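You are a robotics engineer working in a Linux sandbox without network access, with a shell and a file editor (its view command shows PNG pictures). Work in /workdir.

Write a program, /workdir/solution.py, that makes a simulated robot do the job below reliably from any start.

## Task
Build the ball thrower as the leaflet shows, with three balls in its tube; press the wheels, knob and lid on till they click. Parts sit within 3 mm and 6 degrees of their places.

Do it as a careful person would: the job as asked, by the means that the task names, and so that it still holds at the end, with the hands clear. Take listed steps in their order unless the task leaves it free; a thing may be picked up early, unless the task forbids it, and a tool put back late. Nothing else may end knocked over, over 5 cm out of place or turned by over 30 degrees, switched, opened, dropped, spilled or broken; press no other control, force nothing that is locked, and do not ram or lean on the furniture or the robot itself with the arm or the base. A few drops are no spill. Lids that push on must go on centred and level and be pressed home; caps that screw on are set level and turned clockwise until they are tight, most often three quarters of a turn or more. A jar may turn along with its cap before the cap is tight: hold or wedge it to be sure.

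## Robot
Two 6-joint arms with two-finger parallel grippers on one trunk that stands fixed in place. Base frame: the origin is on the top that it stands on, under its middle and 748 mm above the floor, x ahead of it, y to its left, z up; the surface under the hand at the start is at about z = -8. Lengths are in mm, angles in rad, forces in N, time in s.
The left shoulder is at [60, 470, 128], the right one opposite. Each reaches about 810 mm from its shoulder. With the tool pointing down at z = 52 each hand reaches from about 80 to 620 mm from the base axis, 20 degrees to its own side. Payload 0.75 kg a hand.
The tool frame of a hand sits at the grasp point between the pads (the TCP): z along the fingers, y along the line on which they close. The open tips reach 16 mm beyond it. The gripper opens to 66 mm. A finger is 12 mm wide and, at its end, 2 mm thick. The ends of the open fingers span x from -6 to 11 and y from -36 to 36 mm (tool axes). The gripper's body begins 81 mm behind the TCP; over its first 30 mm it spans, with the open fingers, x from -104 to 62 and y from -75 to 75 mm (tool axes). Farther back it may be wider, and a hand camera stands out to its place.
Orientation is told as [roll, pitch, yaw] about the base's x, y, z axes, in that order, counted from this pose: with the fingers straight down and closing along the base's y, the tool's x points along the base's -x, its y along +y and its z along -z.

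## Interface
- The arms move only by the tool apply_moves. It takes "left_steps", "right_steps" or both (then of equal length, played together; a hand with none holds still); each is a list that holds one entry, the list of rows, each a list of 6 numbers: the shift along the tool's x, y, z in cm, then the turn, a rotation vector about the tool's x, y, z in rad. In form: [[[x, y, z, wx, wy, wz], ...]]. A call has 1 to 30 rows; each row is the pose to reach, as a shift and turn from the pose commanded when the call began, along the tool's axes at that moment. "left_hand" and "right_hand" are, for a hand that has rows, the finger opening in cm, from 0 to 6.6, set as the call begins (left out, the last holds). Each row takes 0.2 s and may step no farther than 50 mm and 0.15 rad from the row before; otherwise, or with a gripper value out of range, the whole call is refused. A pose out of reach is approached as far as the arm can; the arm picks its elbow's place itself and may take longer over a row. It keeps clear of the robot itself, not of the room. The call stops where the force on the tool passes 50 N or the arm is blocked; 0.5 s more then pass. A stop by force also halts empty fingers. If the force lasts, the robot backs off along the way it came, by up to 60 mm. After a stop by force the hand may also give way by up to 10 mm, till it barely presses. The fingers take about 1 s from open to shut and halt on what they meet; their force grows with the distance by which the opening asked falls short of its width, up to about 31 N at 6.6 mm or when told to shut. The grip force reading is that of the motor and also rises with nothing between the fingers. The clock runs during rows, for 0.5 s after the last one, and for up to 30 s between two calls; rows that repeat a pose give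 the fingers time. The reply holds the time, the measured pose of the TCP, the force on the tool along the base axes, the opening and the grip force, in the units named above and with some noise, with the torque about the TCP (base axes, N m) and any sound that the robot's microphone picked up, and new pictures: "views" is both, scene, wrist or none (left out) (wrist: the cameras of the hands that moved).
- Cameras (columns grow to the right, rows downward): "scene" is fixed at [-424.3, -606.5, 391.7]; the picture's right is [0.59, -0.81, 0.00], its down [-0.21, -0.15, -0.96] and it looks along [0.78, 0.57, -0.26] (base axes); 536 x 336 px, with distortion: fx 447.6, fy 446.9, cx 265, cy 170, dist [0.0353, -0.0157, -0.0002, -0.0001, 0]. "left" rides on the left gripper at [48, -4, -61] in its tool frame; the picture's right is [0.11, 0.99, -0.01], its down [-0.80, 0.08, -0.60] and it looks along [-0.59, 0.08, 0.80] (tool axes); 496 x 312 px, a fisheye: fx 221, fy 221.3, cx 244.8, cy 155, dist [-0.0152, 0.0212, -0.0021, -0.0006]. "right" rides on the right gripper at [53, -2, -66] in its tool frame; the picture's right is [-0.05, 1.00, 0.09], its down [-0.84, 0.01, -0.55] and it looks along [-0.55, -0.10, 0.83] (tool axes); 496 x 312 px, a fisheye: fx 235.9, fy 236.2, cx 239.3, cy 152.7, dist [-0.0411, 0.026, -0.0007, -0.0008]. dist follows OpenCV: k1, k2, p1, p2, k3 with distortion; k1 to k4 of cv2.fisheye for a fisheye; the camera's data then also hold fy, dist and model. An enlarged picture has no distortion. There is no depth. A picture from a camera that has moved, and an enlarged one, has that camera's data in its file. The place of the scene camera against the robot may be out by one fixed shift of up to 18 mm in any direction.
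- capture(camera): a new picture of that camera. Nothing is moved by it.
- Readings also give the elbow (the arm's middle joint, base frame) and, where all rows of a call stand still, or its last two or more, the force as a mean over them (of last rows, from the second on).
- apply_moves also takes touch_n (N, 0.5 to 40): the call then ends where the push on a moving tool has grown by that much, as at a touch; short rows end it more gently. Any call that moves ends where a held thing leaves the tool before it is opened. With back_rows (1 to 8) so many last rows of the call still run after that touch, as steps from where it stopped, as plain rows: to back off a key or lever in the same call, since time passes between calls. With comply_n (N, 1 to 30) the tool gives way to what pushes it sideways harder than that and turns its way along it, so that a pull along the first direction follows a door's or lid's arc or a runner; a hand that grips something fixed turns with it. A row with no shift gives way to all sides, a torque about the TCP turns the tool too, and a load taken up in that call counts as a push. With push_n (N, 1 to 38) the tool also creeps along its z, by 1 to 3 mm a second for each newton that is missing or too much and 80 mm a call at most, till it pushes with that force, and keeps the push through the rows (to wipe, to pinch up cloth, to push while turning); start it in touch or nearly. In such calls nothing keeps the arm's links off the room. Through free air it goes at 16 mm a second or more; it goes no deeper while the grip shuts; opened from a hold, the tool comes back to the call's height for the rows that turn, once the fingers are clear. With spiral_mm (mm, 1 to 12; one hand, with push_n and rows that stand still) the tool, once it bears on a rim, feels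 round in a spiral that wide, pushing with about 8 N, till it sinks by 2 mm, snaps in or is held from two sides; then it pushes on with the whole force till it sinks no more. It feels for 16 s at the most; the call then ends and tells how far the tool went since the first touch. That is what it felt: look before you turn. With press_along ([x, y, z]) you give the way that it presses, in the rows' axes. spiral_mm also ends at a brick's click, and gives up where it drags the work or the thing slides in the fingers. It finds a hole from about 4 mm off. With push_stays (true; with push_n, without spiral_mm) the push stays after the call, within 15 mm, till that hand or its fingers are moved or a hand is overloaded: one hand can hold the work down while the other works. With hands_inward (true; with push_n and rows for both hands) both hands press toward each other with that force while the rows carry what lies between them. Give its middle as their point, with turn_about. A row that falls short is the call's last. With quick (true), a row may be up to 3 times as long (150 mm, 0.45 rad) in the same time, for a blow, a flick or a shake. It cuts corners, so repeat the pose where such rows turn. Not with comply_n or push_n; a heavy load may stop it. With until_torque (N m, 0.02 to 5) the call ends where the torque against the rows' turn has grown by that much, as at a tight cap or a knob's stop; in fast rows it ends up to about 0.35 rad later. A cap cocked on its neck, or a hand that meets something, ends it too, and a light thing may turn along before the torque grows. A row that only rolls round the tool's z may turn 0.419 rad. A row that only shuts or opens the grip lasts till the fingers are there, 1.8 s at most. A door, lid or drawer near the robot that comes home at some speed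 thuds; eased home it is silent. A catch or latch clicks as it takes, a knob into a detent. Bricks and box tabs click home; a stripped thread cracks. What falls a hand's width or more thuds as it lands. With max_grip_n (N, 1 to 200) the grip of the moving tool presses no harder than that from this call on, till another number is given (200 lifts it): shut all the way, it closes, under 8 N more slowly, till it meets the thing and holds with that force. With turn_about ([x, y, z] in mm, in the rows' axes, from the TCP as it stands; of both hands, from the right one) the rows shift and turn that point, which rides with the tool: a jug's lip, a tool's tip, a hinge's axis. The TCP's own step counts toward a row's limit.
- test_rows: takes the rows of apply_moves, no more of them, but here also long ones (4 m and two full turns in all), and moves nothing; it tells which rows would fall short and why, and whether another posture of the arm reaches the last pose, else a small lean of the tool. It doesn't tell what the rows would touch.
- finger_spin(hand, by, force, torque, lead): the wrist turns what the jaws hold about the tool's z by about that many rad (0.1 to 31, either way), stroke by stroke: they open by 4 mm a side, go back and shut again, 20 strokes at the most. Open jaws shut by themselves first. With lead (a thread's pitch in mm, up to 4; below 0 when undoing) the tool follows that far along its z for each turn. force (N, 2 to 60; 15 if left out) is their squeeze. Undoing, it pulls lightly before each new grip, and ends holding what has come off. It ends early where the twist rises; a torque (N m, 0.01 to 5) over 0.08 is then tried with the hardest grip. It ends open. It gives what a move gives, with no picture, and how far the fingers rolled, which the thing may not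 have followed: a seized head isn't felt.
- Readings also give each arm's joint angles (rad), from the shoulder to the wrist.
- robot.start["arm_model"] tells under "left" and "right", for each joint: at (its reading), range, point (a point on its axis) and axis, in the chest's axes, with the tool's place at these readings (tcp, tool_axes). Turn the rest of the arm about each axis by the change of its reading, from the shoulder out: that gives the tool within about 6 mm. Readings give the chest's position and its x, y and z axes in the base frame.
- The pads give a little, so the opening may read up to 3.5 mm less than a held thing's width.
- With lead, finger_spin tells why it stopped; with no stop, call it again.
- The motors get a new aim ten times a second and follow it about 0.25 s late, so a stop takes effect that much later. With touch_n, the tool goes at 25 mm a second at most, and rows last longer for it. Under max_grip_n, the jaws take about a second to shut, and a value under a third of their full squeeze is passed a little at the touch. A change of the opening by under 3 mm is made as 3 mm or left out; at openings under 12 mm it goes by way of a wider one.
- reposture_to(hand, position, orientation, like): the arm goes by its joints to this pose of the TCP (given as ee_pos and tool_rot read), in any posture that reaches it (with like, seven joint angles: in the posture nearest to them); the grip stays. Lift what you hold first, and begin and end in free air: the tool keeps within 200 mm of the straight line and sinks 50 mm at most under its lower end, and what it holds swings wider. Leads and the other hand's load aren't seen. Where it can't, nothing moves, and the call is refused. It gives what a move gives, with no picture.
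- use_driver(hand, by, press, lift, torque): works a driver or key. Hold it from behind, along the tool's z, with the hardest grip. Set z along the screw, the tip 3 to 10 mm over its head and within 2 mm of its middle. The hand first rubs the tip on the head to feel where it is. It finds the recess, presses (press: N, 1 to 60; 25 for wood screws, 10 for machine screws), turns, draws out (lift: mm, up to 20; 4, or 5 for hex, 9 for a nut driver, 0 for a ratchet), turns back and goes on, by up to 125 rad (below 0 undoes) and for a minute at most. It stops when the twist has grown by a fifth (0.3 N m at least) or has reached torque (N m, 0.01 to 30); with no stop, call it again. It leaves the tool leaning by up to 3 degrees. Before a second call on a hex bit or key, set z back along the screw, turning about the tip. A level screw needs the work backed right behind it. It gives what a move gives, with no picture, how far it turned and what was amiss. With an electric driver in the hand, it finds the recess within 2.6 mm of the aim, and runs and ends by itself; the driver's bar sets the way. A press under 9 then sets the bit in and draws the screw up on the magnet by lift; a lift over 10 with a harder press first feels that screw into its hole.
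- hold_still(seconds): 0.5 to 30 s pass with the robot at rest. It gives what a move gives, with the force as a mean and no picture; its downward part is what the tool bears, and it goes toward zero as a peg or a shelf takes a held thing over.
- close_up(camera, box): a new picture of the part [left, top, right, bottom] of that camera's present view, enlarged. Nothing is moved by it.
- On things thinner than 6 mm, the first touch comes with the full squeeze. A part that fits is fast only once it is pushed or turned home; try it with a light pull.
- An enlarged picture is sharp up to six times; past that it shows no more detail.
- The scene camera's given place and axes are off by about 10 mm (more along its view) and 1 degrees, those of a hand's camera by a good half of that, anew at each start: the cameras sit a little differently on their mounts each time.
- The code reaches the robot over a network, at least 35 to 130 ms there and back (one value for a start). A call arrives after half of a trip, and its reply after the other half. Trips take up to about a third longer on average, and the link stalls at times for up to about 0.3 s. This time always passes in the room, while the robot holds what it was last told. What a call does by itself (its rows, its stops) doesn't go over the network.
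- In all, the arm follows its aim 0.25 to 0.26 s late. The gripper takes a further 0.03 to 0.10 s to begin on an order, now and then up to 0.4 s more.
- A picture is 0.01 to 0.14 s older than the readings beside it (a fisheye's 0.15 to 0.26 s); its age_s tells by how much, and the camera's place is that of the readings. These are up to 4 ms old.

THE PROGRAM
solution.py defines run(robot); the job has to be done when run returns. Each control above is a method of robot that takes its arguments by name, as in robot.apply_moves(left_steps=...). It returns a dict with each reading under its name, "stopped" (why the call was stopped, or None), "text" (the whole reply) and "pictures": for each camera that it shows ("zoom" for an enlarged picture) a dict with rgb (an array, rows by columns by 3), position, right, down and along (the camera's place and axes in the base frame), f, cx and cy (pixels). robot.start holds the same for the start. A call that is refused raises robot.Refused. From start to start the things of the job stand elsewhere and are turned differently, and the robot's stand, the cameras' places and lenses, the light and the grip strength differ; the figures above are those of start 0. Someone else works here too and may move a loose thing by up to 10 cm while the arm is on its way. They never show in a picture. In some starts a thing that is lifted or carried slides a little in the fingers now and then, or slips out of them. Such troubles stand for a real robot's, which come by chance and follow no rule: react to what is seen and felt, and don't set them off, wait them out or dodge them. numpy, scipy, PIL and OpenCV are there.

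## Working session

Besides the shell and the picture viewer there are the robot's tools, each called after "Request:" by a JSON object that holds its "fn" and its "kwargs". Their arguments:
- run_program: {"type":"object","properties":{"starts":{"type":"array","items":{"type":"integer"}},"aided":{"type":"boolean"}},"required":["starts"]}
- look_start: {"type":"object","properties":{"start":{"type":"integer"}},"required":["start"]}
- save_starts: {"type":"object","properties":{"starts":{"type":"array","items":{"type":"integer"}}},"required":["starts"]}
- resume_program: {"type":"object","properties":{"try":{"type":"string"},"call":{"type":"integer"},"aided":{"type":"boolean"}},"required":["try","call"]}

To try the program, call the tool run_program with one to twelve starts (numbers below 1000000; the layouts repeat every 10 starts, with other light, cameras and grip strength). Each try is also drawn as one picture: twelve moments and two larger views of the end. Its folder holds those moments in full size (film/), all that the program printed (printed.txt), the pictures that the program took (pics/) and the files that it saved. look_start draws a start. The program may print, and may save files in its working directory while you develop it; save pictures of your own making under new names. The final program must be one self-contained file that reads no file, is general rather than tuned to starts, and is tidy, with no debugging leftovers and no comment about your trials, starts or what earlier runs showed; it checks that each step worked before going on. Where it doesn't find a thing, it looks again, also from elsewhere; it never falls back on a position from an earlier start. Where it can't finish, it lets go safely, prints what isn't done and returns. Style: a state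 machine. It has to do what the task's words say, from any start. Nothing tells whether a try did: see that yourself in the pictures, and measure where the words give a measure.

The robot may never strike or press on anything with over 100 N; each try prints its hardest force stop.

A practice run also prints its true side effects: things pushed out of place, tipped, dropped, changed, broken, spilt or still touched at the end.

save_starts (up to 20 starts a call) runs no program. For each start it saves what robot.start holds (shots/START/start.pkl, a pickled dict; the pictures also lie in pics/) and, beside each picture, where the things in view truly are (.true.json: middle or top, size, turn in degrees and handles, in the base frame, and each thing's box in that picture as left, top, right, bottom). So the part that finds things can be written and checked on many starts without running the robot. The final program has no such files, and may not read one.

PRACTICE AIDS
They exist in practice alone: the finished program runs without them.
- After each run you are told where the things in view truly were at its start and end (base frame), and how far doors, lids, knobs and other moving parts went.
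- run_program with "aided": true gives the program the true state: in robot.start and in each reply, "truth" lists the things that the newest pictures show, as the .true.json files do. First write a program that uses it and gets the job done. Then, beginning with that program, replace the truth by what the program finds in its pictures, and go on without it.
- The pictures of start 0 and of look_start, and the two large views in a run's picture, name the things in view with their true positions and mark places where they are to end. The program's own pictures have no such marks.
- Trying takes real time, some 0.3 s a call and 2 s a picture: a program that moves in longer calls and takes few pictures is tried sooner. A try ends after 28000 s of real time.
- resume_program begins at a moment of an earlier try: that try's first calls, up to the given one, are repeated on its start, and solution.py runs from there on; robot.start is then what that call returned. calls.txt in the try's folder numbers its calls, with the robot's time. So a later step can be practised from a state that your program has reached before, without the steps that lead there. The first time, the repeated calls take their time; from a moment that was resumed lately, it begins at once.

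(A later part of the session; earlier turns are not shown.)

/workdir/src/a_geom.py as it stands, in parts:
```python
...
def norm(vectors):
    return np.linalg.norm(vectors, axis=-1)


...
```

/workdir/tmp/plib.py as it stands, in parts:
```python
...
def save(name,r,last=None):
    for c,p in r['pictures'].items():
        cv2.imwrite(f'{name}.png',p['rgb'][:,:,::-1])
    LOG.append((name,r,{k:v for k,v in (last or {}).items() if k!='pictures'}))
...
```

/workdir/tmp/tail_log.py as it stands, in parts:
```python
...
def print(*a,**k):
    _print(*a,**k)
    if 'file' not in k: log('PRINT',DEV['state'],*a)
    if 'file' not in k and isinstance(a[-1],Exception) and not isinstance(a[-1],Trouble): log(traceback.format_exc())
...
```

Request:
{"fn": "run_program", "kwargs": {"starts": [100,101,102,103,104,105,106,107,108,109]}}

```text
start 100: the program ran to its end; ended at 1963 s after 1732 calls; force stops 0; side effects: none; picture: runs/049_start100/film.png
truly, at the start (base frame, mm): thrower base middle [305.0, 43.0, 60.0], turned -91.0 degrees; white ball chute middle [82.0, 229.0, 13.0], turned -42.0 degrees; wheel motor middle [155.0, -180.0, 24.0], turned -113.0 degrees; wheel motor middle [172.0, -280.0, 24.0], turned -99.0 degrees; orange ramp middle [189.0, 434.0, 21.0], turned 17.0 degrees; red wheel guard middle [493.0, -216.0, 39.0], turned -19.0 degrees; battery pack middle [387.0, -252.0, 20.0], turned -168.0 degrees; clear feed tube middle [263.0, 400.0, 62.0], turned -96.0 degrees; yellow practice ball middle [414.0, 379.0, 22.0], turned 27.0 degrees; yellow practice ball middle [405.0, 338.0, 24.0], turned 119.0 degrees; yellow practice ball middle [382.0, 274.0, 24.0], turned -115.0 degrees; green throwing wheel middle [273.0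, -229.0, 2.0], turned -109.0 degrees; green throwing wheel middle [392.0, -186.0, 2.0], turned -106.0 degrees; white speed knob middle [171.0, 237.0, 3.0], turned -53.0 degrees; blue tube lid middle [247.0, 286.0, 2.0], turned -75.0 degrees; leaflet middle [563.0, 123.0, 117.0], turned -96.0 degrees
truly, at the end (base frame, mm): thrower base middle [305.0, 43.0, 60.0], turned -91.0 degrees; white ball chute middle [305.0, 33.0, 45.0], turned -91.0 degrees; wheel motor middle [254.0, 1.0, 56.0], turned -9.0 degrees; wheel motor middle [354.0, -2.0, 56.0], turned -160.0 degrees; orange ramp middle [303.0, -67.0, 53.0], turned -92.0 degrees; red wheel guard middle [304.0, 0.0, 71.0], turned 89.0 degrees; battery pack middle [233.0, 140.0, 52.0], turned 89.0 degrees; clear feed tube middle [308.0, 136.0, 177.0], turned -142.0 degrees; yellow practice ball middle [307.0, 136.0, 214.0], turned -38.0 degrees; yellow practice ball middle [309.0, 137.0, 171.0], turned 154.0 degrees; yellow practice ball middle [307.0, 135.0, 129.0], turned -102.0 degrees; green throwing wheel middle [354.0, -2.0, 81.0], turned -94.0 degrees; green throwing wheel middle [254.0, 1.0, 81.0], turned 164.0 degrees; white speed knob middle [233.0, 66.0, 39.0], turned 50.0 degrees; blue tube lid middle [308.0, 136.0, 242.0], turned -136.0 degrees; ball holder middle [402.0, 337.0, -1.0], turned -111.0 degrees
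Trouble: the ball is not where it was
The ball thrower is built.

start 101: the program ran to its end; ended at 1470 s after 1221 calls; force stops 0; side effects: none; picture: runs/049_start101/film.png
truly, at the start (base frame, mm): thrower base middle [342.0, 44.0, 62.0], turned -88.0 degrees; white ball chute middle [174.0, 281.0, 16.0], turned -94.0 degrees; wheel motor middle [184.0, -56.0, 27.0], turned -82.0 degrees; wheel motor middle [199.0, -125.0, 27.0], turned -107.0 degrees; orange ramp middle [458.0, -252.0, 24.0], turned -96.0 degrees; red wheel guard middle [543.0, -209.0, 42.0], turned -2.0 degrees; clear feed tube middle [261.0, 419.0, 64.0], turned -107.0 degrees; yellow practice ball middle [386.0, 379.0, 28.0], turned -98.0 degrees; yellow practice ball middle [376.0, 310.0, 28.0], turned -101.0 degrees; yellow practice ball middle [367.0, 241.0, 28.0], turned 136.0 degrees; green throwing wheel middle [316.0, -179.0, 5.0], turned -124.0 degrees; green throwing wheel middle [390.0, -149.0, 5.0], turned -76.0 degrees; white speed knob middle [280.0, 263.0, 6.0], turned -99.0 degrees; blue tube lid middle [285.0, 329.0, 6.0], turned -93.0 degrees; ball holder middle [376.0, 310.0, 3.0], turned -98.0 degrees; leaflet middle [566.0, 166.0, 135.0], turned -85.0 degrees
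truly, at the end (base frame, mm): thrower base middle [342.0, 44.0, 62.0], turned -88.0 degrees; white ball chute middle [342.0, 33.0, 48.0], turned -88.0 degrees; wheel motor middle [392.0, 4.0, 59.0], turned -36.0 degrees; wheel motor middle [294.0, 1.0, 59.0], turned -167.0 degrees; orange ramp middle [344.0, -63.0, 56.0], turned -88.0 degrees; red wheel guard middle [344.0, 2.0, 73.0], turned -88.0 degrees; battery pack middle [266.0, 136.0, 55.0], turned 92.0 degrees; clear feed tube middle [339.0, 136.0, 177.0], turned -135.0 degrees; yellow practice ball middle [338.0, 136.0, 130.0], turned -51.0 degrees; yellow practice ball middle [338.0, 137.0, 214.0], turned -109.0 degrees; yellow practice ball middle [341.0, 135.0, 172.0], turned 138.0 degrees; green throwing wheel middle [392.0, 4.0, 83.0], turned -106.0 degrees; green throwing wheel middle [294.0, 1.0, 83.0], turned 30.0 degrees; white speed knob middle [270.0, 63.0, 42.0], turned -83.0 degrees; blue tube lid middle [339.0, 136.0, 241.0], turned -169.0 degrees; ball holder middle [376.0, 310.0, 3.0], turned -98.0 degrees
The ball thrower is built.

start 102: the program ran to its end; ended at 2349 s after 1671 calls; force stops 0; side effects: none; picture: runs/049_start102/film.png
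truly, at the start (base frame, mm): thrower base middle [319.0, 36.0, 58.0], turned -95.0 degrees; white ball chute middle [118.0, 221.0, 16.0], turned -92.0 degrees; wheel motor middle [271.0, 410.0, 26.0], turned -74.0 degrees; wheel motor middle [194.0, -258.0, 26.0], turned -91.0 degrees; orange ramp middle [316.0, -276.0, 23.0], turned -106.0 degrees; red wheel guard middle [427.0, -271.0, 39.0], turned 15.0 degrees; battery pack middle [192.0, -167.0, 22.0], turned -68.0 degrees; clear feed tube middle [357.0, 355.0, 59.0], turned -119.0 degrees; yellow practice ball middle [476.0, 339.0, 26.0], turned 75.0 degrees; yellow practice ball middle [465.0, 271.0, 26.0], turned -99.0 degrees; yellow practice ball middle [454.0, 204.0, 26.0], turned -149.0 degrees; green throwing wheel middle [260.0, -203.0, 6.0], turned -106.0 degrees; green throwing wheel middle [339.0, -218.0, 6.0], turned -106.0 degrees; white speed knob middle [252.0, 220.0, 7.0], turned -112.0 degrees; blue tube lid middle [314.0, 272.0, 6.0], turned -70.0 degrees; leaflet middle [621.0, -37.0, 127.0], turned -93.0 degrees
truly, at the end (base frame, mm): thrower base middle [319.0, 36.0, 58.0], turned -95.0 degrees; white ball chute middle [319.0, 26.0, 45.0], turned -95.0 degrees; wheel motor middle [271.0, 1.0, 55.0], turned -2.0 degrees; wheel motor middle [361.0, -6.0, 55.0], turned -153.0 degrees; orange ramp middle [311.0, -61.0, 52.0], turned -95.0 degrees; red wheel guard middle [316.0, -2.0, 68.0], turned 85.0 degrees; battery pack middle [261.0, 127.0, 51.0], turned 85.0 degrees; clear feed tube middle [327.0, 119.0, 162.0], turned -153.0 degrees; yellow practice ball middle [327.0, 118.0, 157.0], turned 40.0 degrees; yellow practice ball middle [327.0, 120.0, 119.0], turned -135.0 degrees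; yellow practice ball middle [327.0, 120.0, 195.0], turned 174.0 degrees; green throwing wheel middle [361.0, -6.0, 77.0], turned -66.0 degrees; green throwing wheel middle [272.0, 1.0, 77.0], turned -141.0 degrees; white speed knob middle [256.0, 60.0, 40.0], turned -103.0 degrees; blue tube lid middle [327.0, 119.0, 220.0], turned -90.0 degrees; ball holder middle [467.0, 282.0, 4.0], turned -99.0 degrees
Trouble: the guard does not go in
Trouble: the left arm stopped: stopped in row 13 (left hand): the held thing left the tool; the commanded pose is now the measured one
Trouble: the left arm stopped: stopped in row 4 (left hand): the held thing left the tool; the commanded pose is now the measured one
The ball thrower is built.

start 103: the program ran to its end; ended at 1534 s after 1270 calls; force stops 0; side effects: none; picture: runs/049_start103/film.png
truly, at the start (base frame, mm): thrower base middle [292.0, 4.0, 53.0], turned -108.0 degrees; white ball chute middle [88.0, 235.0, 13.0], turned -44.0 degrees; wheel motor middle [91.0, -49.0, 23.0], turned -69.0 degrees; wheel motor middle [111.0, -222.0, 23.0], turned -111.0 degrees; orange ramp middle [373.0, -265.0, 20.0], turned -76.0 degrees; red wheel guard middle [436.0, -295.0, 35.0], turned -2.0 degrees; battery pack middle [112.0, 345.0, 19.0], turned -118.0 degrees; clear feed tube middle [200.0, 370.0, 55.0], turned -98.0 degrees; yellow practice ball middle [382.0, 368.0, 24.0], turned 24.0 degrees; yellow practice ball middle [363.0, 301.0, 24.0], turned 94.0 degrees; yellow practice ball middle [344.0, 234.0, 24.0], turned 176.0 degrees; green throwing wheel middle [205.0, -190.0, 3.0], turned -121.0 degrees; green throwing wheel middle [287.0, -228.0, 3.0], turned -139.0 degrees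; white speed knob middle [211.0, 221.0, 4.0], turned -48.0 degrees; blue tube lid middle [244.0, 302.0, 3.0], turned -77.0 degrees; ball holder middle [363.0, 301.0, 2.0], turned -106.0 degrees
truly, at the end (base frame, mm): thrower base middle [292.0, 4.0, 53.0], turned -108.0 degrees; white ball chute middle [289.0, -4.0, 41.0], turned -108.0 degrees; wheel motor middle [239.0, -17.0, 50.0], turned -42.0 degrees; wheel motor middle [322.0, -44.0, 50.0], turned 157.0 degrees; orange ramp middle [263.0, -85.0, 48.0], turned -108.0 degrees; red wheel guard middle [280.0, -31.0, 63.0], turned -109.0 degrees; battery pack middle [257.0, 104.0, 47.0], turned -109.0 degrees; clear feed tube middle [317.0, 81.0, 155.0], turned -132.0 degrees; yellow practice ball middle [318.0, 81.0, 113.0], turned -19.0 degrees; yellow practice ball middle [317.0, 80.0, 187.0], turned 62.0 degrees; yellow practice ball middle [317.0, 83.0, 150.0], turned -94.0 degrees; green throwing wheel middle [239.0, -17.0, 72.0], turned 162.0 degrees; green throwing wheel middle [322.0, -44.0, 72.0], turned -171.0 degrees; white speed knob middle [238.0, 42.0, 36.0], turned -82.0 degrees; blue tube lid middle [317.0, 81.0, 211.0], turned -170.0 degrees; ball holder middle [363.0, 300.0, 2.0], turned -106.0 degrees
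The ball thrower is built.

start 104: the program ran to its end; ended at 1634 s after 1265 calls; force stops 0; side effects: none; picture: runs/049_start104/film.png
truly, at the start (base frame, mm): thrower base middle [374.0, 82.0, 57.0], turned -84.0 degrees; white ball chute middle [267.0, 309.0, 14.0], turned -99.0 degrees; wheel motor middle [165.0, -57.0, 24.0], turned -66.0 degrees; wheel motor middle [356.0, -214.0, 24.0], turned -66.0 degrees; orange ramp middle [162.0, 345.0, 21.0], turned -169.0 degrees; red wheel guard middle [485.0, -167.0, 38.0], turned 23.0 degrees; battery pack middle [433.0, -218.0, 20.0], turned -6.0 degrees; clear feed tube middle [255.0, 444.0, 59.0], turned -85.0 degrees; yellow practice ball middle [457.0, 481.0, 23.0], turned 22.0 degrees; yellow practice ball middle [440.0, 408.0, 23.0], turned 51.0 degrees; yellow practice ball middle [423.0, 335.0, 23.0], turned -69.0 degrees; green throwing wheel middle [295.0, -122.0, 3.0], turned -83.0 degrees; green throwing wheel middle [370.0, -120.0, 3.0], turned -83.0 degrees; white speed knob middle [343.0, 361.0, 4.0], turned -82.0 degrees; blue tube lid middle [357.0, 284.0, 3.0], turned -102.0 degrees; leaflet middle [635.0, 88.0, 118.0], turned -83.0 degrees
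truly, at the end (base frame, mm): thrower base middle [374.0, 82.0, 57.0], turned -84.0 degrees; white ball chute middle [375.0, 71.0, 44.0], turned -85.0 degrees; wheel motor middle [425.0, 46.0, 54.0], turned 15.0 degrees; wheel motor middle [331.0, 38.0, 54.0], turned -61.0 degrees; orange ramp middle [384.0, -20.0, 51.0], turned -85.0 degrees; red wheel guard middle [377.0, 42.0, 68.0], turned -84.0 degrees; battery pack middle [295.0, 166.0, 50.0], turned 95.0 degrees; clear feed tube middle [365.0, 170.0, 168.0], turned -110.0 degrees; yellow practice ball middle [364.0, 169.0, 203.0], turned -12.0 degrees; yellow practice ball middle [366.0, 171.0, 163.0], turned 29.0 degrees; yellow practice ball middle [364.0, 169.0, 123.0], turned -91.0 degrees; green throwing wheel middle [425.0, 46.0, 78.0], turned -33.0 degrees; green throwing wheel middle [331.0, 38.0, 78.0], turned -107.0 degrees; white speed knob middle [304.0, 95.0, 38.0], turned -120.0 degrees; blue tube lid middle [365.0, 170.0, 229.0], turned -81.0 degrees; ball holder middle [440.0, 406.0, 0.0], turned -103.0 degrees
The ball thrower is built.

start 105: the program ran to its end; ended at 1654 s after 1379 calls; force stops 0; side effects: none; picture: runs/049_start105/film.png
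truly, at the start (base frame, mm): thrower base middle [368.0, 1.0, 54.0], turned -91.0 degrees; white ball chute middle [100.0, 135.0, 14.0], turned -93.0 degrees; wheel motor middle [199.0, -110.0, 24.0], turned -79.0 degrees; wheel motor middle [129.0, -229.0, 24.0], turned -112.0 degrees; orange ramp middle [163.0, 358.0, 21.0], turned 165.0 degrees; red wheel guard middle [405.0, -261.0, 36.0], turned -13.0 degrees; battery pack middle [262.0, -256.0, 20.0], turned 8.0 degrees; clear feed tube middle [259.0, 337.0, 56.0], turned -113.0 degrees; yellow practice ball middle [488.0, 315.0, 23.0], turned -109.0 degrees; yellow practice ball middle [465.0, 247.0, 23.0], turned -109.0 degrees; yellow practice ball middle [442.0, 179.0, 23.0], turned -50.0 degrees; green throwing wheel middle [152.0, -177.0, 4.0], turned -74.0 degrees; green throwing wheel middle [326.0, -193.0, 4.0], turned -65.0 degrees; white speed knob middle [184.0, 129.0, 5.0], turned -68.0 degrees; blue tube lid middle [323.0, 317.0, 4.0], turned -131.0 degrees; leaflet middle [593.0, -53.0, 136.0], turned -92.0 degrees
truly, at the end (base frame, mm): thrower base middle [368.0, 1.0, 54.0], turned -91.0 degrees; white ball chute middle [369.0, -7.0, 42.0], turned -91.0 degrees; wheel motor middle [324.0, -35.0, 51.0], turned -149.0 degrees; wheel motor middle [411.0, -36.0, 51.0], turned 171.0 degrees; orange ramp middle [367.0, -93.0, 49.0], turned -91.0 degrees; red wheel guard middle [368.0, -35.0, 64.0], turned -91.0 degrees; battery pack middle [305.0, 86.0, 48.0], turned 89.0 degrees; clear feed tube middle [370.0, 82.0, 156.0], turned -128.0 degrees; yellow practice ball middle [371.0, 82.0, 151.0], turned 40.0 degrees; yellow practice ball middle [370.0, 83.0, 114.0], turned 38.0 degrees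; yellow practice ball middle [369.0, 83.0, 188.0], turned -71.0 degrees; green throwing wheel middle [411.0, -36.0, 73.0], turned -102.0 degrees; green throwing wheel middle [324.0, -35.0, 73.0], turned -65.0 degrees; white speed knob middle [306.0, 21.0, 37.0], turned -84.0 degrees; blue tube lid middle [370.0, 82.0, 212.0], turned -101.0 degrees; ball holder middle [463.0, 244.0, 2.0], turned -109.0 degrees
Trouble: the ramp is not where it was
The ball thrower is built.

start 106: the program ran to its end; ended at 1419 s after 1107 calls; force stops 0; side effects: none; picture: runs/049_start106/film.png
truly, at the start (base frame, mm): thrower base middle [259.0, 22.0, 58.0], turned -89.0 degrees; white ball chute middle [186.0, 290.0, 16.0], turned -85.0 degrees; wheel motor middle [199.0, -140.0, 27.0], turned -118.0 degrees; wheel motor middle [66.0, -117.0, 27.0], turned -143.0 degrees; orange ramp middle [355.0, -255.0, 24.0], turned -70.0 degrees; red wheel guard middle [493.0, -188.0, 39.0], turned -40.0 degrees; battery pack middle [228.0, 399.0, 23.0], turned -60.0 degrees; clear feed tube middle [291.0, 381.0, 60.0], turned -72.0 degrees; yellow practice ball middle [400.0, 407.0, 27.0], turned -98.0 degrees; yellow practice ball middle [389.0, 334.0, 27.0], turned 172.0 degrees; yellow practice ball middle [379.0, 261.0, 27.0], turned -65.0 degrees; green throwing wheel middle [270.0, -173.0, 6.0], turned -111.0 degrees; green throwing wheel middle [360.0, -190.0, 6.0], turned -107.0 degrees; white speed knob middle [286.0, 225.0, 7.0], turned -102.0 degrees; blue tube lid middle [264.0, 295.0, 7.0], turned -95.0 degrees; ball holder middle [389.0, 334.0, 4.0], turned -98.0 degrees
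truly, at the end (base frame, mm): thrower base middle [259.0, 22.0, 58.0], turned -89.0 degrees; white ball chute middle [259.0, 12.0, 45.0], turned -89.0 degrees; wheel motor middle [214.0, -16.0, 55.0], turned -28.0 degrees; wheel motor middle [304.0, -15.0, 55.0], turned 126.0 degrees; orange ramp middle [260.0, -75.0, 52.0], turned -89.0 degrees; red wheel guard middle [259.0, -16.0, 68.0], turned -89.0 degrees; battery pack middle [191.0, 108.0, 51.0], turned -89.0 degrees; clear feed tube middle [258.0, 106.0, 164.0], turned -117.0 degrees; yellow practice ball middle [259.0, 107.0, 159.0], turned -140.0 degrees; yellow practice ball middle [258.0, 105.0, 120.0], turned 138.0 degrees; yellow practice ball middle [258.0, 105.0, 197.0], turned -98.0 degrees; green throwing wheel middle [304.0, -15.0, 77.0], turned -51.0 degrees; green throwing wheel middle [214.0, -16.0, 77.0], turned 148.0 degrees; white speed knob middle [193.0, 41.0, 40.0], turned -131.0 degrees; blue tube lid middle [258.0, 106.0, 222.0], turned -140.0 degrees; ball holder middle [389.0, 335.0, 4.0], turned -98.0 degrees
The ball thrower is built.

start 107: the program ran to its end; ended at 1884 s after 1337 calls; force stops 0; side effects: none; picture: runs/049_start107/film.png
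truly, at the start (base frame, mm): thrower base middle [361.0, 104.0, 63.0], turned -90.0 degrees; white ball chute middle [213.0, 352.0, 19.0], turned -59.0 degrees; wheel motor middle [151.0, 49.0, 30.0], turned -107.0 degrees; wheel motor middle [313.0, -209.0, 30.0], turned -128.0 degrees; orange ramp middle [417.0, -176.0, 27.0], turned -64.0 degrees; red wheel guard middle [497.0, -137.0, 43.0], turned 11.0 degrees; battery pack middle [269.0, 500.0, 26.0], turned -126.0 degrees; clear feed tube middle [304.0, 423.0, 65.0], turned -106.0 degrees; yellow practice ball middle [397.0, 452.0, 29.0], turned -74.0 degrees; yellow practice ball middle [418.0, 381.0, 29.0], turned -101.0 degrees; yellow practice ball middle [438.0, 311.0, 29.0], turned -119.0 degrees; green throwing wheel middle [320.0, -120.0, 8.0], turned -80.0 degrees; green throwing wheel middle [394.0, -92.0, 8.0], turned -79.0 degrees; white speed knob middle [335.0, 281.0, 9.0], turned -79.0 degrees; blue tube lid middle [301.0, 338.0, 9.0], turned -80.0 degrees; leaflet middle [654.0, -28.0, 128.0], turned -89.0 degrees
truly, at the end (base frame, mm): thrower base middle [361.0, 104.0, 63.0], turned -90.0 degrees; white ball chute middle [361.0, 94.0, 49.0], turned -90.0 degrees; wheel motor middle [409.0, 64.0, 60.0], turned -34.0 degrees; wheel motor middle [314.0, 64.0, 60.0], turned 140.0 degrees; orange ramp middle [360.0, 1.0, 57.0], turned -91.0 degrees; red wheel guard middle [362.0, 64.0, 73.0], turned -90.0 degrees; battery pack middle [292.0, 194.0, 56.0], turned -90.0 degrees; clear feed tube middle [362.0, 192.0, 173.0], turned -136.0 degrees; yellow practice ball middle [362.0, 193.0, 128.0], turned -118.0 degrees; yellow practice ball middle [364.0, 192.0, 168.0], turned -129.0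 degrees; yellow practice ball middle [361.0, 192.0, 208.0], turned -145.0 degrees; green throwing wheel middle [409.0, 64.0, 83.0], turned -50.0 degrees; green throwing wheel middle [314.0, 64.0, 83.0], turned -65.0 degrees; white speed knob middle [293.0, 124.0, 44.0], turned -50.0 degrees; blue tube lid middle [362.0, 192.0, 235.0], turned 69.0 degrees; ball holder middle [416.0, 381.0, 6.0], turned -74.0 degrees
Trouble: the left arm stopped: stopped in row 18 (left hand): the held thing left the tool; the commanded pose is now the measured one
The ball thrower is built.

start 108: the program ran to its end; ended at 1554 s after 1173 calls; force stops 0; side effects: none; picture: runs/049_start108/film.png
truly, at the start (base frame, mm): thrower base middle [270.0, 40.0, 61.0], turned -97.0 degrees; white ball chute middle [282.0, 327.0, 15.0], turned -86.0 degrees; wheel motor middle [163.0, -167.0, 26.0], turned -112.0 degrees; wheel motor middle [328.0, -238.0, 26.0], turned -120.0 degrees; orange ramp middle [202.0, -246.0, 23.0], turned 79.0 degrees; red wheel guard middle [444.0, -228.0, 40.0], turned 2.0 degrees; battery pack middle [146.0, 275.0, 22.0], turned -94.0 degrees; clear feed tube middle [378.0, 395.0, 63.0], turned -104.0 degrees; yellow practice ball middle [468.0, 332.0, 25.0], turned -120.0 degrees; yellow practice ball middle [463.0, 259.0, 25.0], turned -94.0 degrees; yellow practice ball middle [457.0, 186.0, 25.0], turned -94.0 degrees; green throwing wheel middle [249.0, -146.0, 5.0], turned -84.0 degrees; green throwing wheel middle [382.0, -176.0, 5.0], turned -91.0 degrees; white speed knob middle [368.0, 235.0, 6.0], turned -125.0 degrees; blue tube lid middle [354.0, 308.0, 5.0], turned -90.0 degrees; ball holder middle [463.0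, 259.0, 1.0], turned -94.0 degrees
truly, at the end (base frame, mm): thrower base middle [270.0, 40.0, 61.0], turned -97.0 degrees; white ball chute middle [269.0, 29.0, 47.0], turned -97.0 degrees; wheel motor middle [217.0, 5.0, 58.0], turned -15.0 degrees; wheel motor middle [314.0, -7.0, 58.0], turned -173.0 degrees; orange ramp middle [258.0, -65.0, 54.0], turned -97.0 degrees; red wheel guard middle [265.0, -1.0, 72.0], turned -97.0 degrees; battery pack middle [209.0, 141.0, 53.0], turned -97.0 degrees; clear feed tube middle [281.0, 131.0, 175.0], turned -140.0 degrees; yellow practice ball middle [280.0, 130.0, 170.0], turned 168.0 degrees; yellow practice ball middle [282.0, 132.0, 128.0], turned -116.0 degrees; yellow practice ball middle [282.0, 132.0, 211.0], turned -101.0 degrees; green throwing wheel middle [314.0, -7.0, 82.0], turned -166.0 degrees; green throwing wheel middle [217.0, 5.0, 82.0], turned -83.0 degrees; white speed knob middle [202.0, 69.0, 41.0], turned -131.0 degrees; blue tube lid middle [281.0, 131.0, 238.0], turned -97.0 degrees; ball holder middle [463.0, 259.0, 1.0], turned -94.0 degrees
Trouble: the chute is not where it was
The ball thrower is built.

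start 109: the program ran to its end; ended at 1577 s after 1157 calls; force stops 0; side effects: none; picture: runs/049_start109/film.png
truly, at the start (base frame, mm): thrower base middle [316.0, 47.0, 58.0], turned -98.0 degrees; white ball chute middle [177.0, 274.0, 15.0], turned -125.0 degrees; wheel motor middle [113.0, -68.0, 25.0], turned -98.0 degrees; wheel motor middle [99.0, -159.0, 25.0], turned -67.0 degrees; orange ramp middle [328.0, -200.0, 22.0], turned -58.0 degrees; red wheel guard middle [484.0, -119.0, 39.0], turned 10.0 degrees; battery pack middle [209.0, 417.0, 21.0], turned -87.0 degrees; clear feed tube middle [301.0, 422.0, 60.0], turned -111.0 degrees; yellow practice ball middle [422.0, 424.0, 26.0], turned -51.0 degrees; yellow practice ball middle [436.0, 357.0, 26.0], turned -78.0 degrees; yellow practice ball middle [450.0, 291.0, 26.0], turned 167.0 degrees; green throwing wheel middle [246.0, -129.0, 4.0], turned -77.0 degrees; green throwing wheel middle [378.0, -147.0, 4.0], turned -108.0 degrees; white speed knob middle [234.0, 253.0, 5.0], turned -104.0 degrees; blue tube lid middle [278.0, 350.0, 5.0], turned -67.0 degrees; leaflet middle [615.0, 90.0, 128.0], turned -90.0 degrees
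truly, at the end (base frame, mm): thrower base middle [316.0, 47.0, 58.0], turned -98.0 degrees; white ball chute middle [315.0, 37.0, 45.0], turned -97.0 degrees; wheel motor middle [357.0, 1.0, 55.0], turned -15.0 degrees; wheel motor middle [264.0, 14.0, 55.0], turned 31.0 degrees; orange ramp middle [303.0, -54.0, 52.0], turned -98.0 degrees; red wheel guard middle [311.0, 8.0, 69.0], turned -98.0 degrees; battery pack middle [259.0, 144.0, 51.0], turned -97.0 degrees; clear feed tube middle [327.0, 133.0, 167.0], turned -149.0 degrees; yellow practice ball middle [326.0, 133.0, 123.0], turned -71.0 degrees; yellow practice ball middle [329.0, 132.0, 162.0], turned -101.0 degrees; yellow practice ball middle [326.0, 133.0, 202.0], turned 146.0 degrees; green throwing wheel middle [357.0, 1.0, 78.0], turned -144.0 degrees; green throwing wheel middle [264.0, 14.0, 78.0], turned -164.0 degrees; white speed knob middle [252.0, 75.0, 39.0], turned -111.0 degrees; blue tube lid middle [327.0, 133.0, 228.0], turned -43.0 degrees; ball holder middle [436.0, 357.0, 2.0], turned -78.0 degrees
Trouble: the ramp is not where it was
The ball thrower is built.
```

```bash
cd /workdir && ls runs/049_start100 runs/049_start100/film && cat runs/049_start102/printed.txt && cat src/c_kit.py
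```

```text
runs/049_start100:
calls.txt
film
film.png
pics
printed.txt
solution.py

runs/049_start100/film:
00_0s.png
01_51s.png
02_101s.png
03_194s.png
04_299s.png
05_456s.png
06_696s.png
07_858s.png
08_1057s.png
09_1300s.png
10_1601s.png
11_1963s.png
Trouble: the guard does not go in
Trouble: the left arm stopped: stopped in row 13 (left hand): the held thing left the tool; the commanded pose is now the measured one
Trouble: the left arm stopped: stopped in row 4 (left hand): the held thing left the tool; the commanded pose is now the measured one
The ball thrower is built.
# ---------------------------------------------------------------- the kit, at the scale of a 40 mm ball

DECK = 30.0
LEAFLET_SLOPE = 0.566
PINCH = np.array([1.0, 0.0, 9.0])
TIPS = np.array([2.0, 0.0, 16.0])
CRADLE = np.array([1.0, 0.0, -3.0])


def base_solids():
    signs = list(itertools.product((-1, 1), repeat=2))
    plate = Hull([(sx * (128.3 + r * np.cos(a)), sy * (93.2 + r * np.sin(a)), z) for sx, sy in signs
                  for a in (0, np.pi / 4, np.pi / 2) for z, r in ((2.4, 3), (5.5, 6.1), (26.9, 6.1), (DECK, 3))], "blue")
    outlet = Hull([(x, 20.9 * np.cos(a), 83.7 + 20.9 * np.sin(a)) for a in np.arange(20) * np.pi / 10
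                   for x in (-58, -56.7)], "black")
    solids = [plate, outlet, box(-88, 0, 62, 62, 25, 108, "blue", 3.1), collar(-88, 0, 25.6, 108, 125, 4.35),
              Lathe([(22.8, 108, "mirror"), (22.8, 108.3, "mirror"), (0, 108.3)], -88, 0),
              box(-75, 66, 60, 28, 29, 30.3, "brown"),
              Lathe([(6.8, DECK, "steel"), (6.8, 33.5, "steel"), (3, 33.5, "steel"), (3, 44.6, "steel"), (0, 44.6)], -20, -68)]
    solids += fence(10, 0, 121, 35.1, DECK, 38.1, 3.2) + fence(100.7, 0, 35.6, 41, DECK, 38.4, 3.2)
    solids += fence(-90, -70, 49, 28.9, DECK, 39.7, 3.2)
    for side in (-1, 1):
        solids += fence(40, side * 87, 31, 9, DECK, 40.4, 3.2) + [collar(40, side * 47, 17.8, DECK, 47.2, 3.65)]
    return solids


BASE_BULK = [box(0, 0, 269, 198.6, 2, DECK, "blue"), box(-88, 0, 62, 62, DECK, 108, "blue"),
             Lathe([(30, 108, "black"), (30, 125, "black"), (23, 125, "mirror"), (0, 125)], -88, 0)]


def finger_tips(opening):
    """The front part of both fingers in the tool's frame, as exactly as the camera sees it."""
    sections = ((16, (-3.2, 6.86), (0.5, 2.13)), (-30, (-18.68, 16.44), (4.47, 21.04)))
    return [Hull([(x, side * (opening / 2 + y), z) for z, xs, ys in sections for x in xs for y in ys], "finger")
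            for side in (-1, 1)]


def finger_covers(opening):
    """Both fingers whole, a little too large: what they hide is never matched."""
    sections = ((17, (-5, 8), (-0.5, 3.5)), (-30, (-21, 18), (3, 22)), (-50, (-28, 24), (4, 24)), (-75, (-25, 25), (5, 23)))
    return [Hull([(x, side * (opening / 2 + y), z) for z, xs, ys in sections for x in xs for y in ys], "finger")
            for side in (-1, 1)]


@functools.lru_cache(None)
def hand_points(opening):
    """Points over the outside of the hand, in the tool's frame."""
    fingers = [(x, side * (opening / 2 + y), z) for side in (-1, 1)
               for z, xs, ys in ((16, (-4, 7), (0, 3)), (2, (-8, 10), (1, 8)), (-14, (-13, 0, 13), (15,)),
                                 (-30, (-19, 0, 17), (21,)), (-50, (-28, 0, 24), (5, 24)))
               for x in xs for y in ys]
    blocks = (((-22, 22), range(-75, 76, 25), (-72,)), ((42, 64), (-18, 18), (-60,)), ((-110, -85, -60), (-25, 0, 25), (-90,)),
              ((-110, -35, 62), (-35, 35), (-130,)), ((-35, 35), (-75, 75), (-105,)), ((-40, 40), (-40, 40), (-170, -220)))
    return np.array(fingers + [point for block in blocks for point in itertools.product(*block)], float)


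def disc(radius, height, bevel, paint, underside=()):
    return Lathe([*underside, (radius, 0, paint), (radius, height - bevel, paint), (radius - bevel, height, paint), (0, height)])


class Kind:
    """A kind of part.

    grips: points to pinch, each with the yaws of the hand that suit it.
    marks: paints by which it is found, each at a height, of a width and in a ring of a radius.
    rests: for each other face that it can lie on, the way from there up to its middle.
    pivots: further grips for when it has fallen, each a point, a turn of the hand and a width.
    """

    def __init__(self, name, size, symmetry, solids, grips, marks, rests=(), pivots=(), creases=False):
        self.name, self.size, self.solids, self.pivots = name, np.array(size, float), solids, list(pivots)
        self.grips = [(point, UP * yaw, np.abs(turn(UP * yaw)[:, 1]) @ size) for point, yaws in grips for yaw in yaws]
        self.marks, self.creases, paint = marks, creases, marks[0][0]
        self.rests, self.round = np.array([UP * size[2] / 2, *rests]), symmetry == ROUND
        self.turns = np.array([flat_pose(0, 0, 0, 2 * np.pi * n / symmetry) for n in range(symmetry)])
        self.bulk = [disc(size[0] / 2, size[2], 1, paint) if self.round else box(0, 0, *size[:2], 0, size[2], paint)]

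    def poses(self, spot, rest, scale, step):
        """The distinct poses, a step of yaw apart, in which it rests on this face at a spot."""
        tipped = pose(spot + UP * norm(rest) * scale, unit(np.cross(rest + (1e-6, 0, 0), UP)) * np.arccos(unit(rest)[2]))
        span = 2 * np.pi if norm(rest[:2]) else step if self.round else 2 * np.pi / len(self.turns)
        return [nudged(tipped, np.r_[0, 0, 0, UP * yaw]) @ pose(-self.rests[0] * scale) for yaw in np.arange(0, span, step)]


ROUND = 24
ALONG, ACROSS = (0.0,), (np.pi / 2,)
CHUTE = Kind("chute", (120, 34, 38.5), 2,
             [Hull([(x, y, z) for x in (-60, 60) for y, z in ((0, 0), (side, 0), (side, 38.5), (0, 31.2))], "white")
              for side in (-17, 17)],
             [((x, 0, 22), ALONG) for x in (0, -20, 20)], [("white", 34, 34, 0)], [(60, 0, 0), (0, 17, 0), (0, 0, -19.2)],
             [((20, 0, 19.2), (side * np.pi / 2, 0, 0), 38.5) for side in (-1, 1)], creases=True)
MOTOR = Kind("motor", (35, 35, 60), ROUND,
             [Lathe([(0, 0, "steel"), (17.3, 0, "steel"), (17.3, 20.3, "black"), (17.3, 34.8, "steel"), (17.3, 38.2, "steel"),
                     (15.8, 39.7, "steel"), (7.9, 39.7, "brass"), (7.9, 42.8, "brass"), (3.9, 42.8, "steel"),
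                     (3.9, 60, "steel"), (0, 60)])],
             [((0, 0, 31), ALONG)], [("black", 28, 24, 14), ("brass", 42, 14, 0)], [(17.3, 0, 0)],
             [((0, -16, 20.5), (np.pi / 2, 0, 0), 41)], creases=True)
WHEEL = Kind("wheel", (56, 56, 18), ROUND,
             [Lathe([(0, -0.2, "black"), (5.4, -0.2, "white"), (17, -0.2, "green"), (26.1, 0, "green"), (28, 1.9, "green"),
                     (28, 16.1, "green"), (26.1, 18, "green"), (17, 18.2, "white"), (5.4, 18.2, "black"), (0, 18.2)])],
             [((0, 0, 10.5), ALONG)], [("green", 14, 20, 23)], [(28, 0, 0)])
RAMP = Kind("ramp", (32, 39.5, 54), 1,
            [Hull([(x, y, z) for y in (-19.7, 19.7) for x, z in ((-16, 0), (16, 0), (16, 54.2), (12.2, 54), (-16, 30.8))],
                  "orange")],
            [((2, 0, 25), (0, np.pi)), ((0, 0, 20), (np.pi / 2, -np.pi / 2))], [("orange", 25, 50, 0)],
            [(16, 0, 0), (-16, 0, 0), (0, 19.7, 0), (0, -19.7, 0), (8.3, 0, -10.1)], creases=True)
GUARD = Kind("guard", (30, 182, 87), 2,
             [box(0, 0, 30, 182, 80, 87, "red", 1.2)] + [box(0, y, 30, 8, 0, 81, "red", 1.2) for y in (-87, 87)],
             [((0, y, 78), ACROSS) for y in (0, -25, 25)], [("red", 84, 45, 0)], [(15, 0, 0), (0, 0, -43.5)],
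             [((0, y, 34), (0, 0, 0), 8) for y in (-87, 87)])
KNOB = Kind("knob", (28, 28, 20), ROUND, [disc(14, 20, 1.8, "white", [(0, 0, "black"), (3.2, 0, "white")])],
            [((0, 0, 11), ALONG)], [("white", 19, 28, 0)], [(14, 0, 0), (0, 0, -10)], [((0, -4, 10), (np.pi / 2, 0, 0), 20)])
BATTERY = Kind("battery", (48, 28, 52), 2,
               [box(0, 0, 48, 28, 0, 52, "black", 2),
                Hull([(sx * x, sy * y, z) for sx in (-1, 1) for sy in (-1, 1) for x, y in ((24.2, 12.2), (22.2, 14.2))
                      for z in (36.5, 43.5)], "yellow")],
               [((0, 0, 34), ALONG + ACROSS), ((-13, 0, 34), ALONG), ((13, 0, 34), ALONG)],
               [("black", 50, 40, 0), ("yellow", 40, 14, 20)], [(24, 0, 0), (0, 14, 0), (0, 0, -26)])
TUBE = Kind("tube", (49, 49, 130), ROUND,
            [Lathe([(24.4, 0, "glass"), (24.4, 21.5, "ring"), (24.4, 26, "glass"), (24.4, 104, "ring"), (24.4, 108.5, "glass"),
                    (24.4, 130)])],
            [((0, 0, 112), ALONG)], [("ring", 106, 5, 24.4), ("ring", 24, 5, 24.4)], [(24.4, 0, 0)])
BALL = Kind("ball", (40, 40, 40), ROUND, [Sphere(20, "yellow")], [((0, 0, 20), ALONG)], [("yellow", 28, 40, 0)])
LID = Kind("lid", (57, 57, 18.3), ROUND, [disc(28.5, 18.3, 1.6, "blue", [(0, 15, "blue"), (24.7, 15, "blue"), (24.7, 0, "blue")])],
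           [((0, 0, 10.5), ALONG)], [("blue", 14, 57, 0)], [(28.5, 0, 0), (0, 0, -9.2)])
HOLDER = Kind("holder", (210, 52, 14), 2, [box(0, 0, 198, 50, 0, 8, "wood")], [], [("wood", 8, 60, 0)])

STAND = Body([disc(54, 55, 1, "steel"),
              Hull([(x + lean, y, z) for lean, z in ((0, 0), (-70, 450)) for x in (-60, 28) for y in (-28, 28)], "steel")]
             + [solid for y in (-470, 470)
                for solid in (box(10, y, 304, 204, -20, 2, "black"), box(15, y, 235, 146, 0, 68, "black"),
                              Lathe([(52, 0, "black"), (52, 150, "black"), (0, 150)], 60, y))], np.eye(4))


class Step:
    """One part to fit: its seat on the base, how far above it is let go, how far above that it first touches."""

    def __init__(self, kind, seat, entry, clicks=False, fall=0.0):
        self.kind, self.seat, self.entry, self.clicks, self.fall = kind, np.array(seat, float), entry, clicks, fall
        self.fast, self.doubted = not clicks, False


def leaflet_steps():
    return ([Step(CHUTE, (10, 0, DECK), 8)]
            + [Step(MOTOR, (40, y, DECK), 17) for y in (47, -47)]
            + [Step(WHEEL, (40, y, 73.3), 16.5, clicks=True) for y in (47, -47)]
            + [Step(RAMP, (101.3, 0, DECK), 8.5), Step(GUARD, (40, 0, DECK), 10.5),
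               Step(KNOB, (-20, -68, 33.5), 11, clicks=True), Step(BATTERY, (-90, -70, DECK), 10), Step(TUBE, (-88, 0, 108), 17)]
            + [Step(BALL, (-88, 0, z), 6, fall=244 - z) for z in (108, 148, 188)]
            + [Step(LID, (-88, 0, 223), 15, clicks=True)])
```

View /workdir/runs/049_start102/film.png

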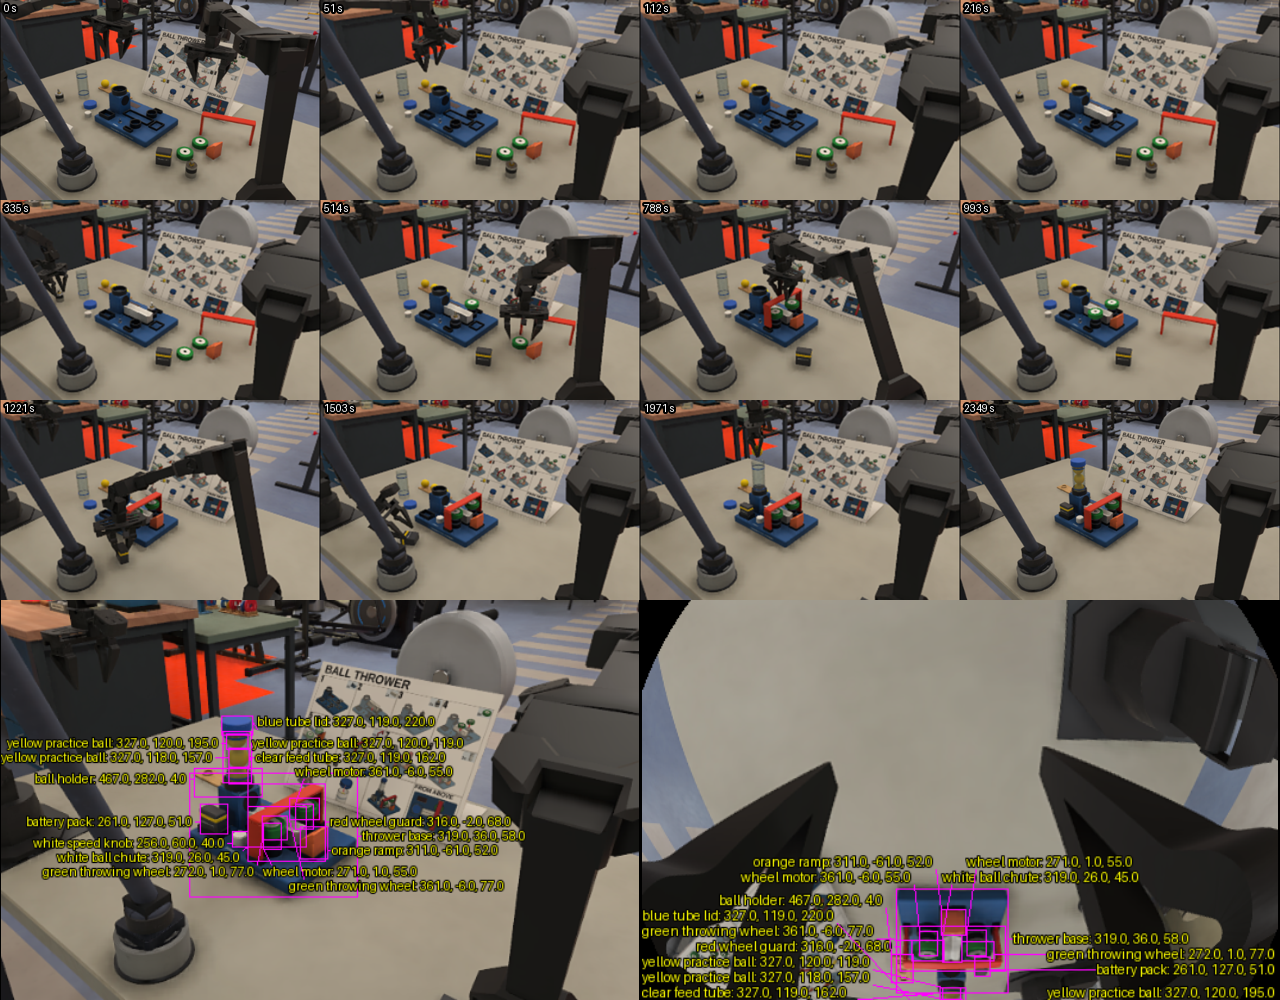

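```bash
cd /workdir && cat > tmp/endcheck.py <<'E'
import sys, numpy as np
from scipy.optimize import least_squares
# line: start | base x y z yaw | chute x y z yaw | motor | motor | ramp+yaw | guard+yaw | battery+yaw | tube | 3 balls | 2 wheels | knob | lid
NOM=dict(base=[(0,0,62.5)],chute=[(10,0,49.2)],motor=[(40,47,60),(40,-47,60)],ramp=[(101.3,0,57)],guard=[(40,0,73.5)],battery=[(-90,-70,56)],tube=[(-88,0,173)],ball=[(-88,0,128),(-88,0,168),(-88,0,208)],wheel=[(40,47,82.3),(40,-47,82.3)],knob=[(-20,-68,43.5)],lid=[(-88,0,232.2)])
ORD='base chute motor motor ramp guard battery tube ball ball ball wheel wheel knob lid'.split()
for line in sys.stdin:
    if not line.strip(): continue
    f=[[float(v) for v in p.split()] for p in line.split('|')]
    st=int(f[0][0]); f=f[1:]
    def loc(q,p):
        c,s=np.cos(q[3]),np.sin(q[3]); d=np.array(p[:3])-q[:3]
        return np.array([c*d[0]+s*d[1],-s*d[0]+c*d[1],d[2]])
    def err(q,n,p):
        l=loc(q,p); return min((l-np.array(m)*q[4] for m in NOM[n]),key=np.linalg.norm)
    q0=np.r_[f[0][0],f[0][1],f[0][2]-62.5,np.radians(f[0][3]),1]
    q=least_squares(lambda q:np.concatenate([err(q,n,p)*(3 if n=='base' else 1) for n,p in zip(ORD,f) if n!='ball']),q0).x
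    E=[(n,err(q,n,p)) for n,p in zip(ORD,f)]
    worst=max(((np.linalg.norm(e),n) for n,e in E if n!='ball'))
    yaws={n:((p[3]-f[0][3]+(180 if n=='ramp' else 90))%(360 if n=='ramp' else 180))-(180 if n=='ramp' else 90) for n,p in zip(ORD,f) if len(p)>3 and n!='base'}
    print(st,'scale %.3f'%q[4],'worst %.1f %s'%worst,'| yaw',max(abs(v) for v in yaws.values()),'| dz',' '.join('%s %.1f'%(n,e[2]) for n,e in E if n in('wheel','knob','lid','ball')))
E
cat > tmp/ends049.txt <<'E'
100|305 43 60 -91|305 33 45 -91|254 1 56|354 -2 56|303 -67 53 -92|304 0 71 89|233 140 52 89|308 136 177|307 136 214|309 137 171|307 135 129|354 -2 81|254 1 81|233 66 39|308 136 242
101|342 44 62 -88|342 33 48 -88|392 4 59|294 1 59|344 -63 56 -88|344 2 73 -88|266 136 55 92|339 136 177|338 136 130|338 137 214|341 135 172|392 4 83|294 1 83|270 63 42|339 136 241
102|319 36 58 -95|319 26 45 -95|271 1 55|361 -6 55|311 -61 52 -95|316 -2 68 85|261 127 51 85|327 119 162|327 118 157|327 120 119|327 120 195|361 -6 77|272 1 77|256 60 40|327 119 220
103|292 4 53 -108|289 -4 41 -108|239 -17 50|322 -44 50|263 -85 48 -108|280 -31 63 -109|257 104 47 -109|317 81 155|318 81 113|317 80 187|317 83 150|239 -17 72|322 -44 72|238 42 36|317 81 211
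104|374 82 57 -84|375 71 44 -85|425 46 54|331 38 54|384 -20 51 -85|377 42 68 -84|295 166 50 95|365 170 168|364 169 203|366 171 163|364 169 123|425 46 78|331 38 78|304 95 38|365 170 229
105|368 1 54 -91|369 -7 42 -91|324 -35 51|411 -36 51|367 -93 49 -91|368 -35 64 -91|305 86 48 89|370 82 156|371 82 151|370 83 114|369 83 188|411 -36 73|324 -35 73|306 21 37|370 82 212
106|259 22 58 -89|259 12 45 -89|214 -16 55|304 -15 55|260 -75 52 -89|259 -16 68 -89|191 108 51 -89|258 106 164|259 107 159|258 105 120|258 105 197|304 -15 77|214 -16 77|193 41 40|258 106 222
107|361 104 63 -90|361 94 49 -90|409 64 60|314 64 60|360 1 57 -91|362 64 73 -90|292 194 56 -90|362 192 173|362 193 128|364 192 168|361 192 208|409 64 83|314 64 83|293 124 44|362 192 235
108|270 40 61 -97|269 29 47 -97|217 5 58|314 -7 58|258 -65 54 -97|265 -1 72 -97|209 141 53 -97|281 131 175|280 130 170|282 132 128|282 132 211|314 -7 82|217 5 82|202 69 41|281 131 238
109|316 47 58 -98|315 37 45 -97|357 1 55|264 14 55|303 -54 52 -98|311 8 69 -98|259 144 51 -97|327 133 167|326 133 123|329 132 162|326 133 202|357 1 78|264 14 78|252 75 39|327 133 228
E
python3 tmp/endcheck.py < tmp/ends049.txt; head -5 runs/049_start100/calls.txt | cut -c1-250; for d in runs/049_*; do echo $d $(grep -ci "snap" $d/calls.txt) $(grep -ci "crack" $d/calls.txt) $(grep -ci thud $d/calls.txt); done; grep -n "snap\|\.fast" src/*.py | cut -c1-200
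```

```text
100 scale 1.070 worst 1.6 ramp | yaw 1.0 | dz ball -1.2 ball -1.4 ball -0.7 wheel 0.2 wheel 0.2 knob -0.3 lid 0.9
101 scale 1.049 worst 1.2 ramp | yaw 0.0 | dz ball -0.6 ball -0.5 ball -0.6 wheel 0.3 wheel 0.3 knob -0.0 lid 1.1
102 scale 0.953 worst 1.2 tube | yaw 0.0 | dz ball -1.3 ball -1.2 ball -1.5 wheel 0.3 wheel 0.3 knob 0.3 lid 0.5
103 scale 0.926 worst 1.1 lid | yaw 1.0 | dz ball -0.7 ball -0.7 ball -0.7 wheel 0.6 wheel 0.6 knob 0.5 lid 0.9
104 scale 1.009 worst 1.3 wheel | yaw 1.0 | dz ball -0.9 ball -0.5 ball -0.1 wheel 1.0 wheel 1.0 knob 0.1 lid 0.7
105 scale 0.925 worst 1.4 chute | yaw 0.0 | dz ball -0.7 ball -0.7 ball -0.7 wheel 0.6 wheel 0.6 knob 0.5 lid 0.9
106 scale 0.960 worst 1.4 lid | yaw 0.0 | dz ball -0.1 ball -0.8 ball -0.5 wheel 0.1 wheel 0.1 knob 0.3 lid 1.2
107 scale 1.006 worst 1.5 lid | yaw 1.0 | dz ball -0.7 ball -1.0 ball -1.2 wheel 0.2 wheel 0.2 knob 0.3 lid 1.4
108 scale 1.040 worst 1.2 battery | yaw 0.0 | dz ball -0.6 ball -0.9 ball -1.2 wheel 0.6 wheel 0.6 knob -0.0 lid 0.6
109 scale 0.994 worst 1.5 lid | yaw 1.0 | dz ball -0.1 ball -0.9 ball -0.6 wheel 0.4 wheel 0.4 knob -0.1 lid 1.3
1 4.6 s apply_moves
2 5.5 s apply_moves
3 6.9 s apply_moves
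4 11.5 s apply_moves
5 12.5 s apply_moves
runs/049_start100 0 0 0
runs/049_start101 0 0 0
runs/049_start102 0 0 0
runs/049_start103 0 0 0
runs/049_start104 0 0 0
runs/049_start105 0 0 0
runs/049_start106 0 0 0
runs/049_start107 0 0 0
runs/049_start108 0 0 0
runs/049_start109 0 0 0
src/c_kit.py:140:        self.fast, self.doubted = not clicks, False
src/e_arm.py:27:        self.clicks += "snap" in heard or "click" in heard
src/h_bench.py:85:        return step.fast and norm(np.array(misses)).min() < (12 if step.fall else 5)
src/i_job.py:309:        entry, step.fast = step.entry * bench.scale, not step.clicks
src/i_job.py:354:        self.step.fast = True
```

```bash
cd /workdir && python3 - <<'E'
from PIL import Image, ImageDraw
import glob
ims=[]
for s in range(100,110):
    f=sorted(glob.glob(f'runs/049_start{s}/film/*.png'))[-1]
    im=Image.open(f).convert('RGB'); w,h=im.size
    c=im.crop((int(w*.16),int(h*.18),int(w*.68),int(h*.88))).resize((390,330),Image.LANCZOS)
    ImageDraw.Draw(c).text((4,4),str(s),fill='yellow'); ims.append(c)
M=Image.new('RGB',(390*4,330*3))
for i,c in enumerate(ims): M.paste(c,(390*(i%4),330*(i//4)))
M.save('tmp/ends049.png'); print(w,h)
E
```

```text
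640 400
```

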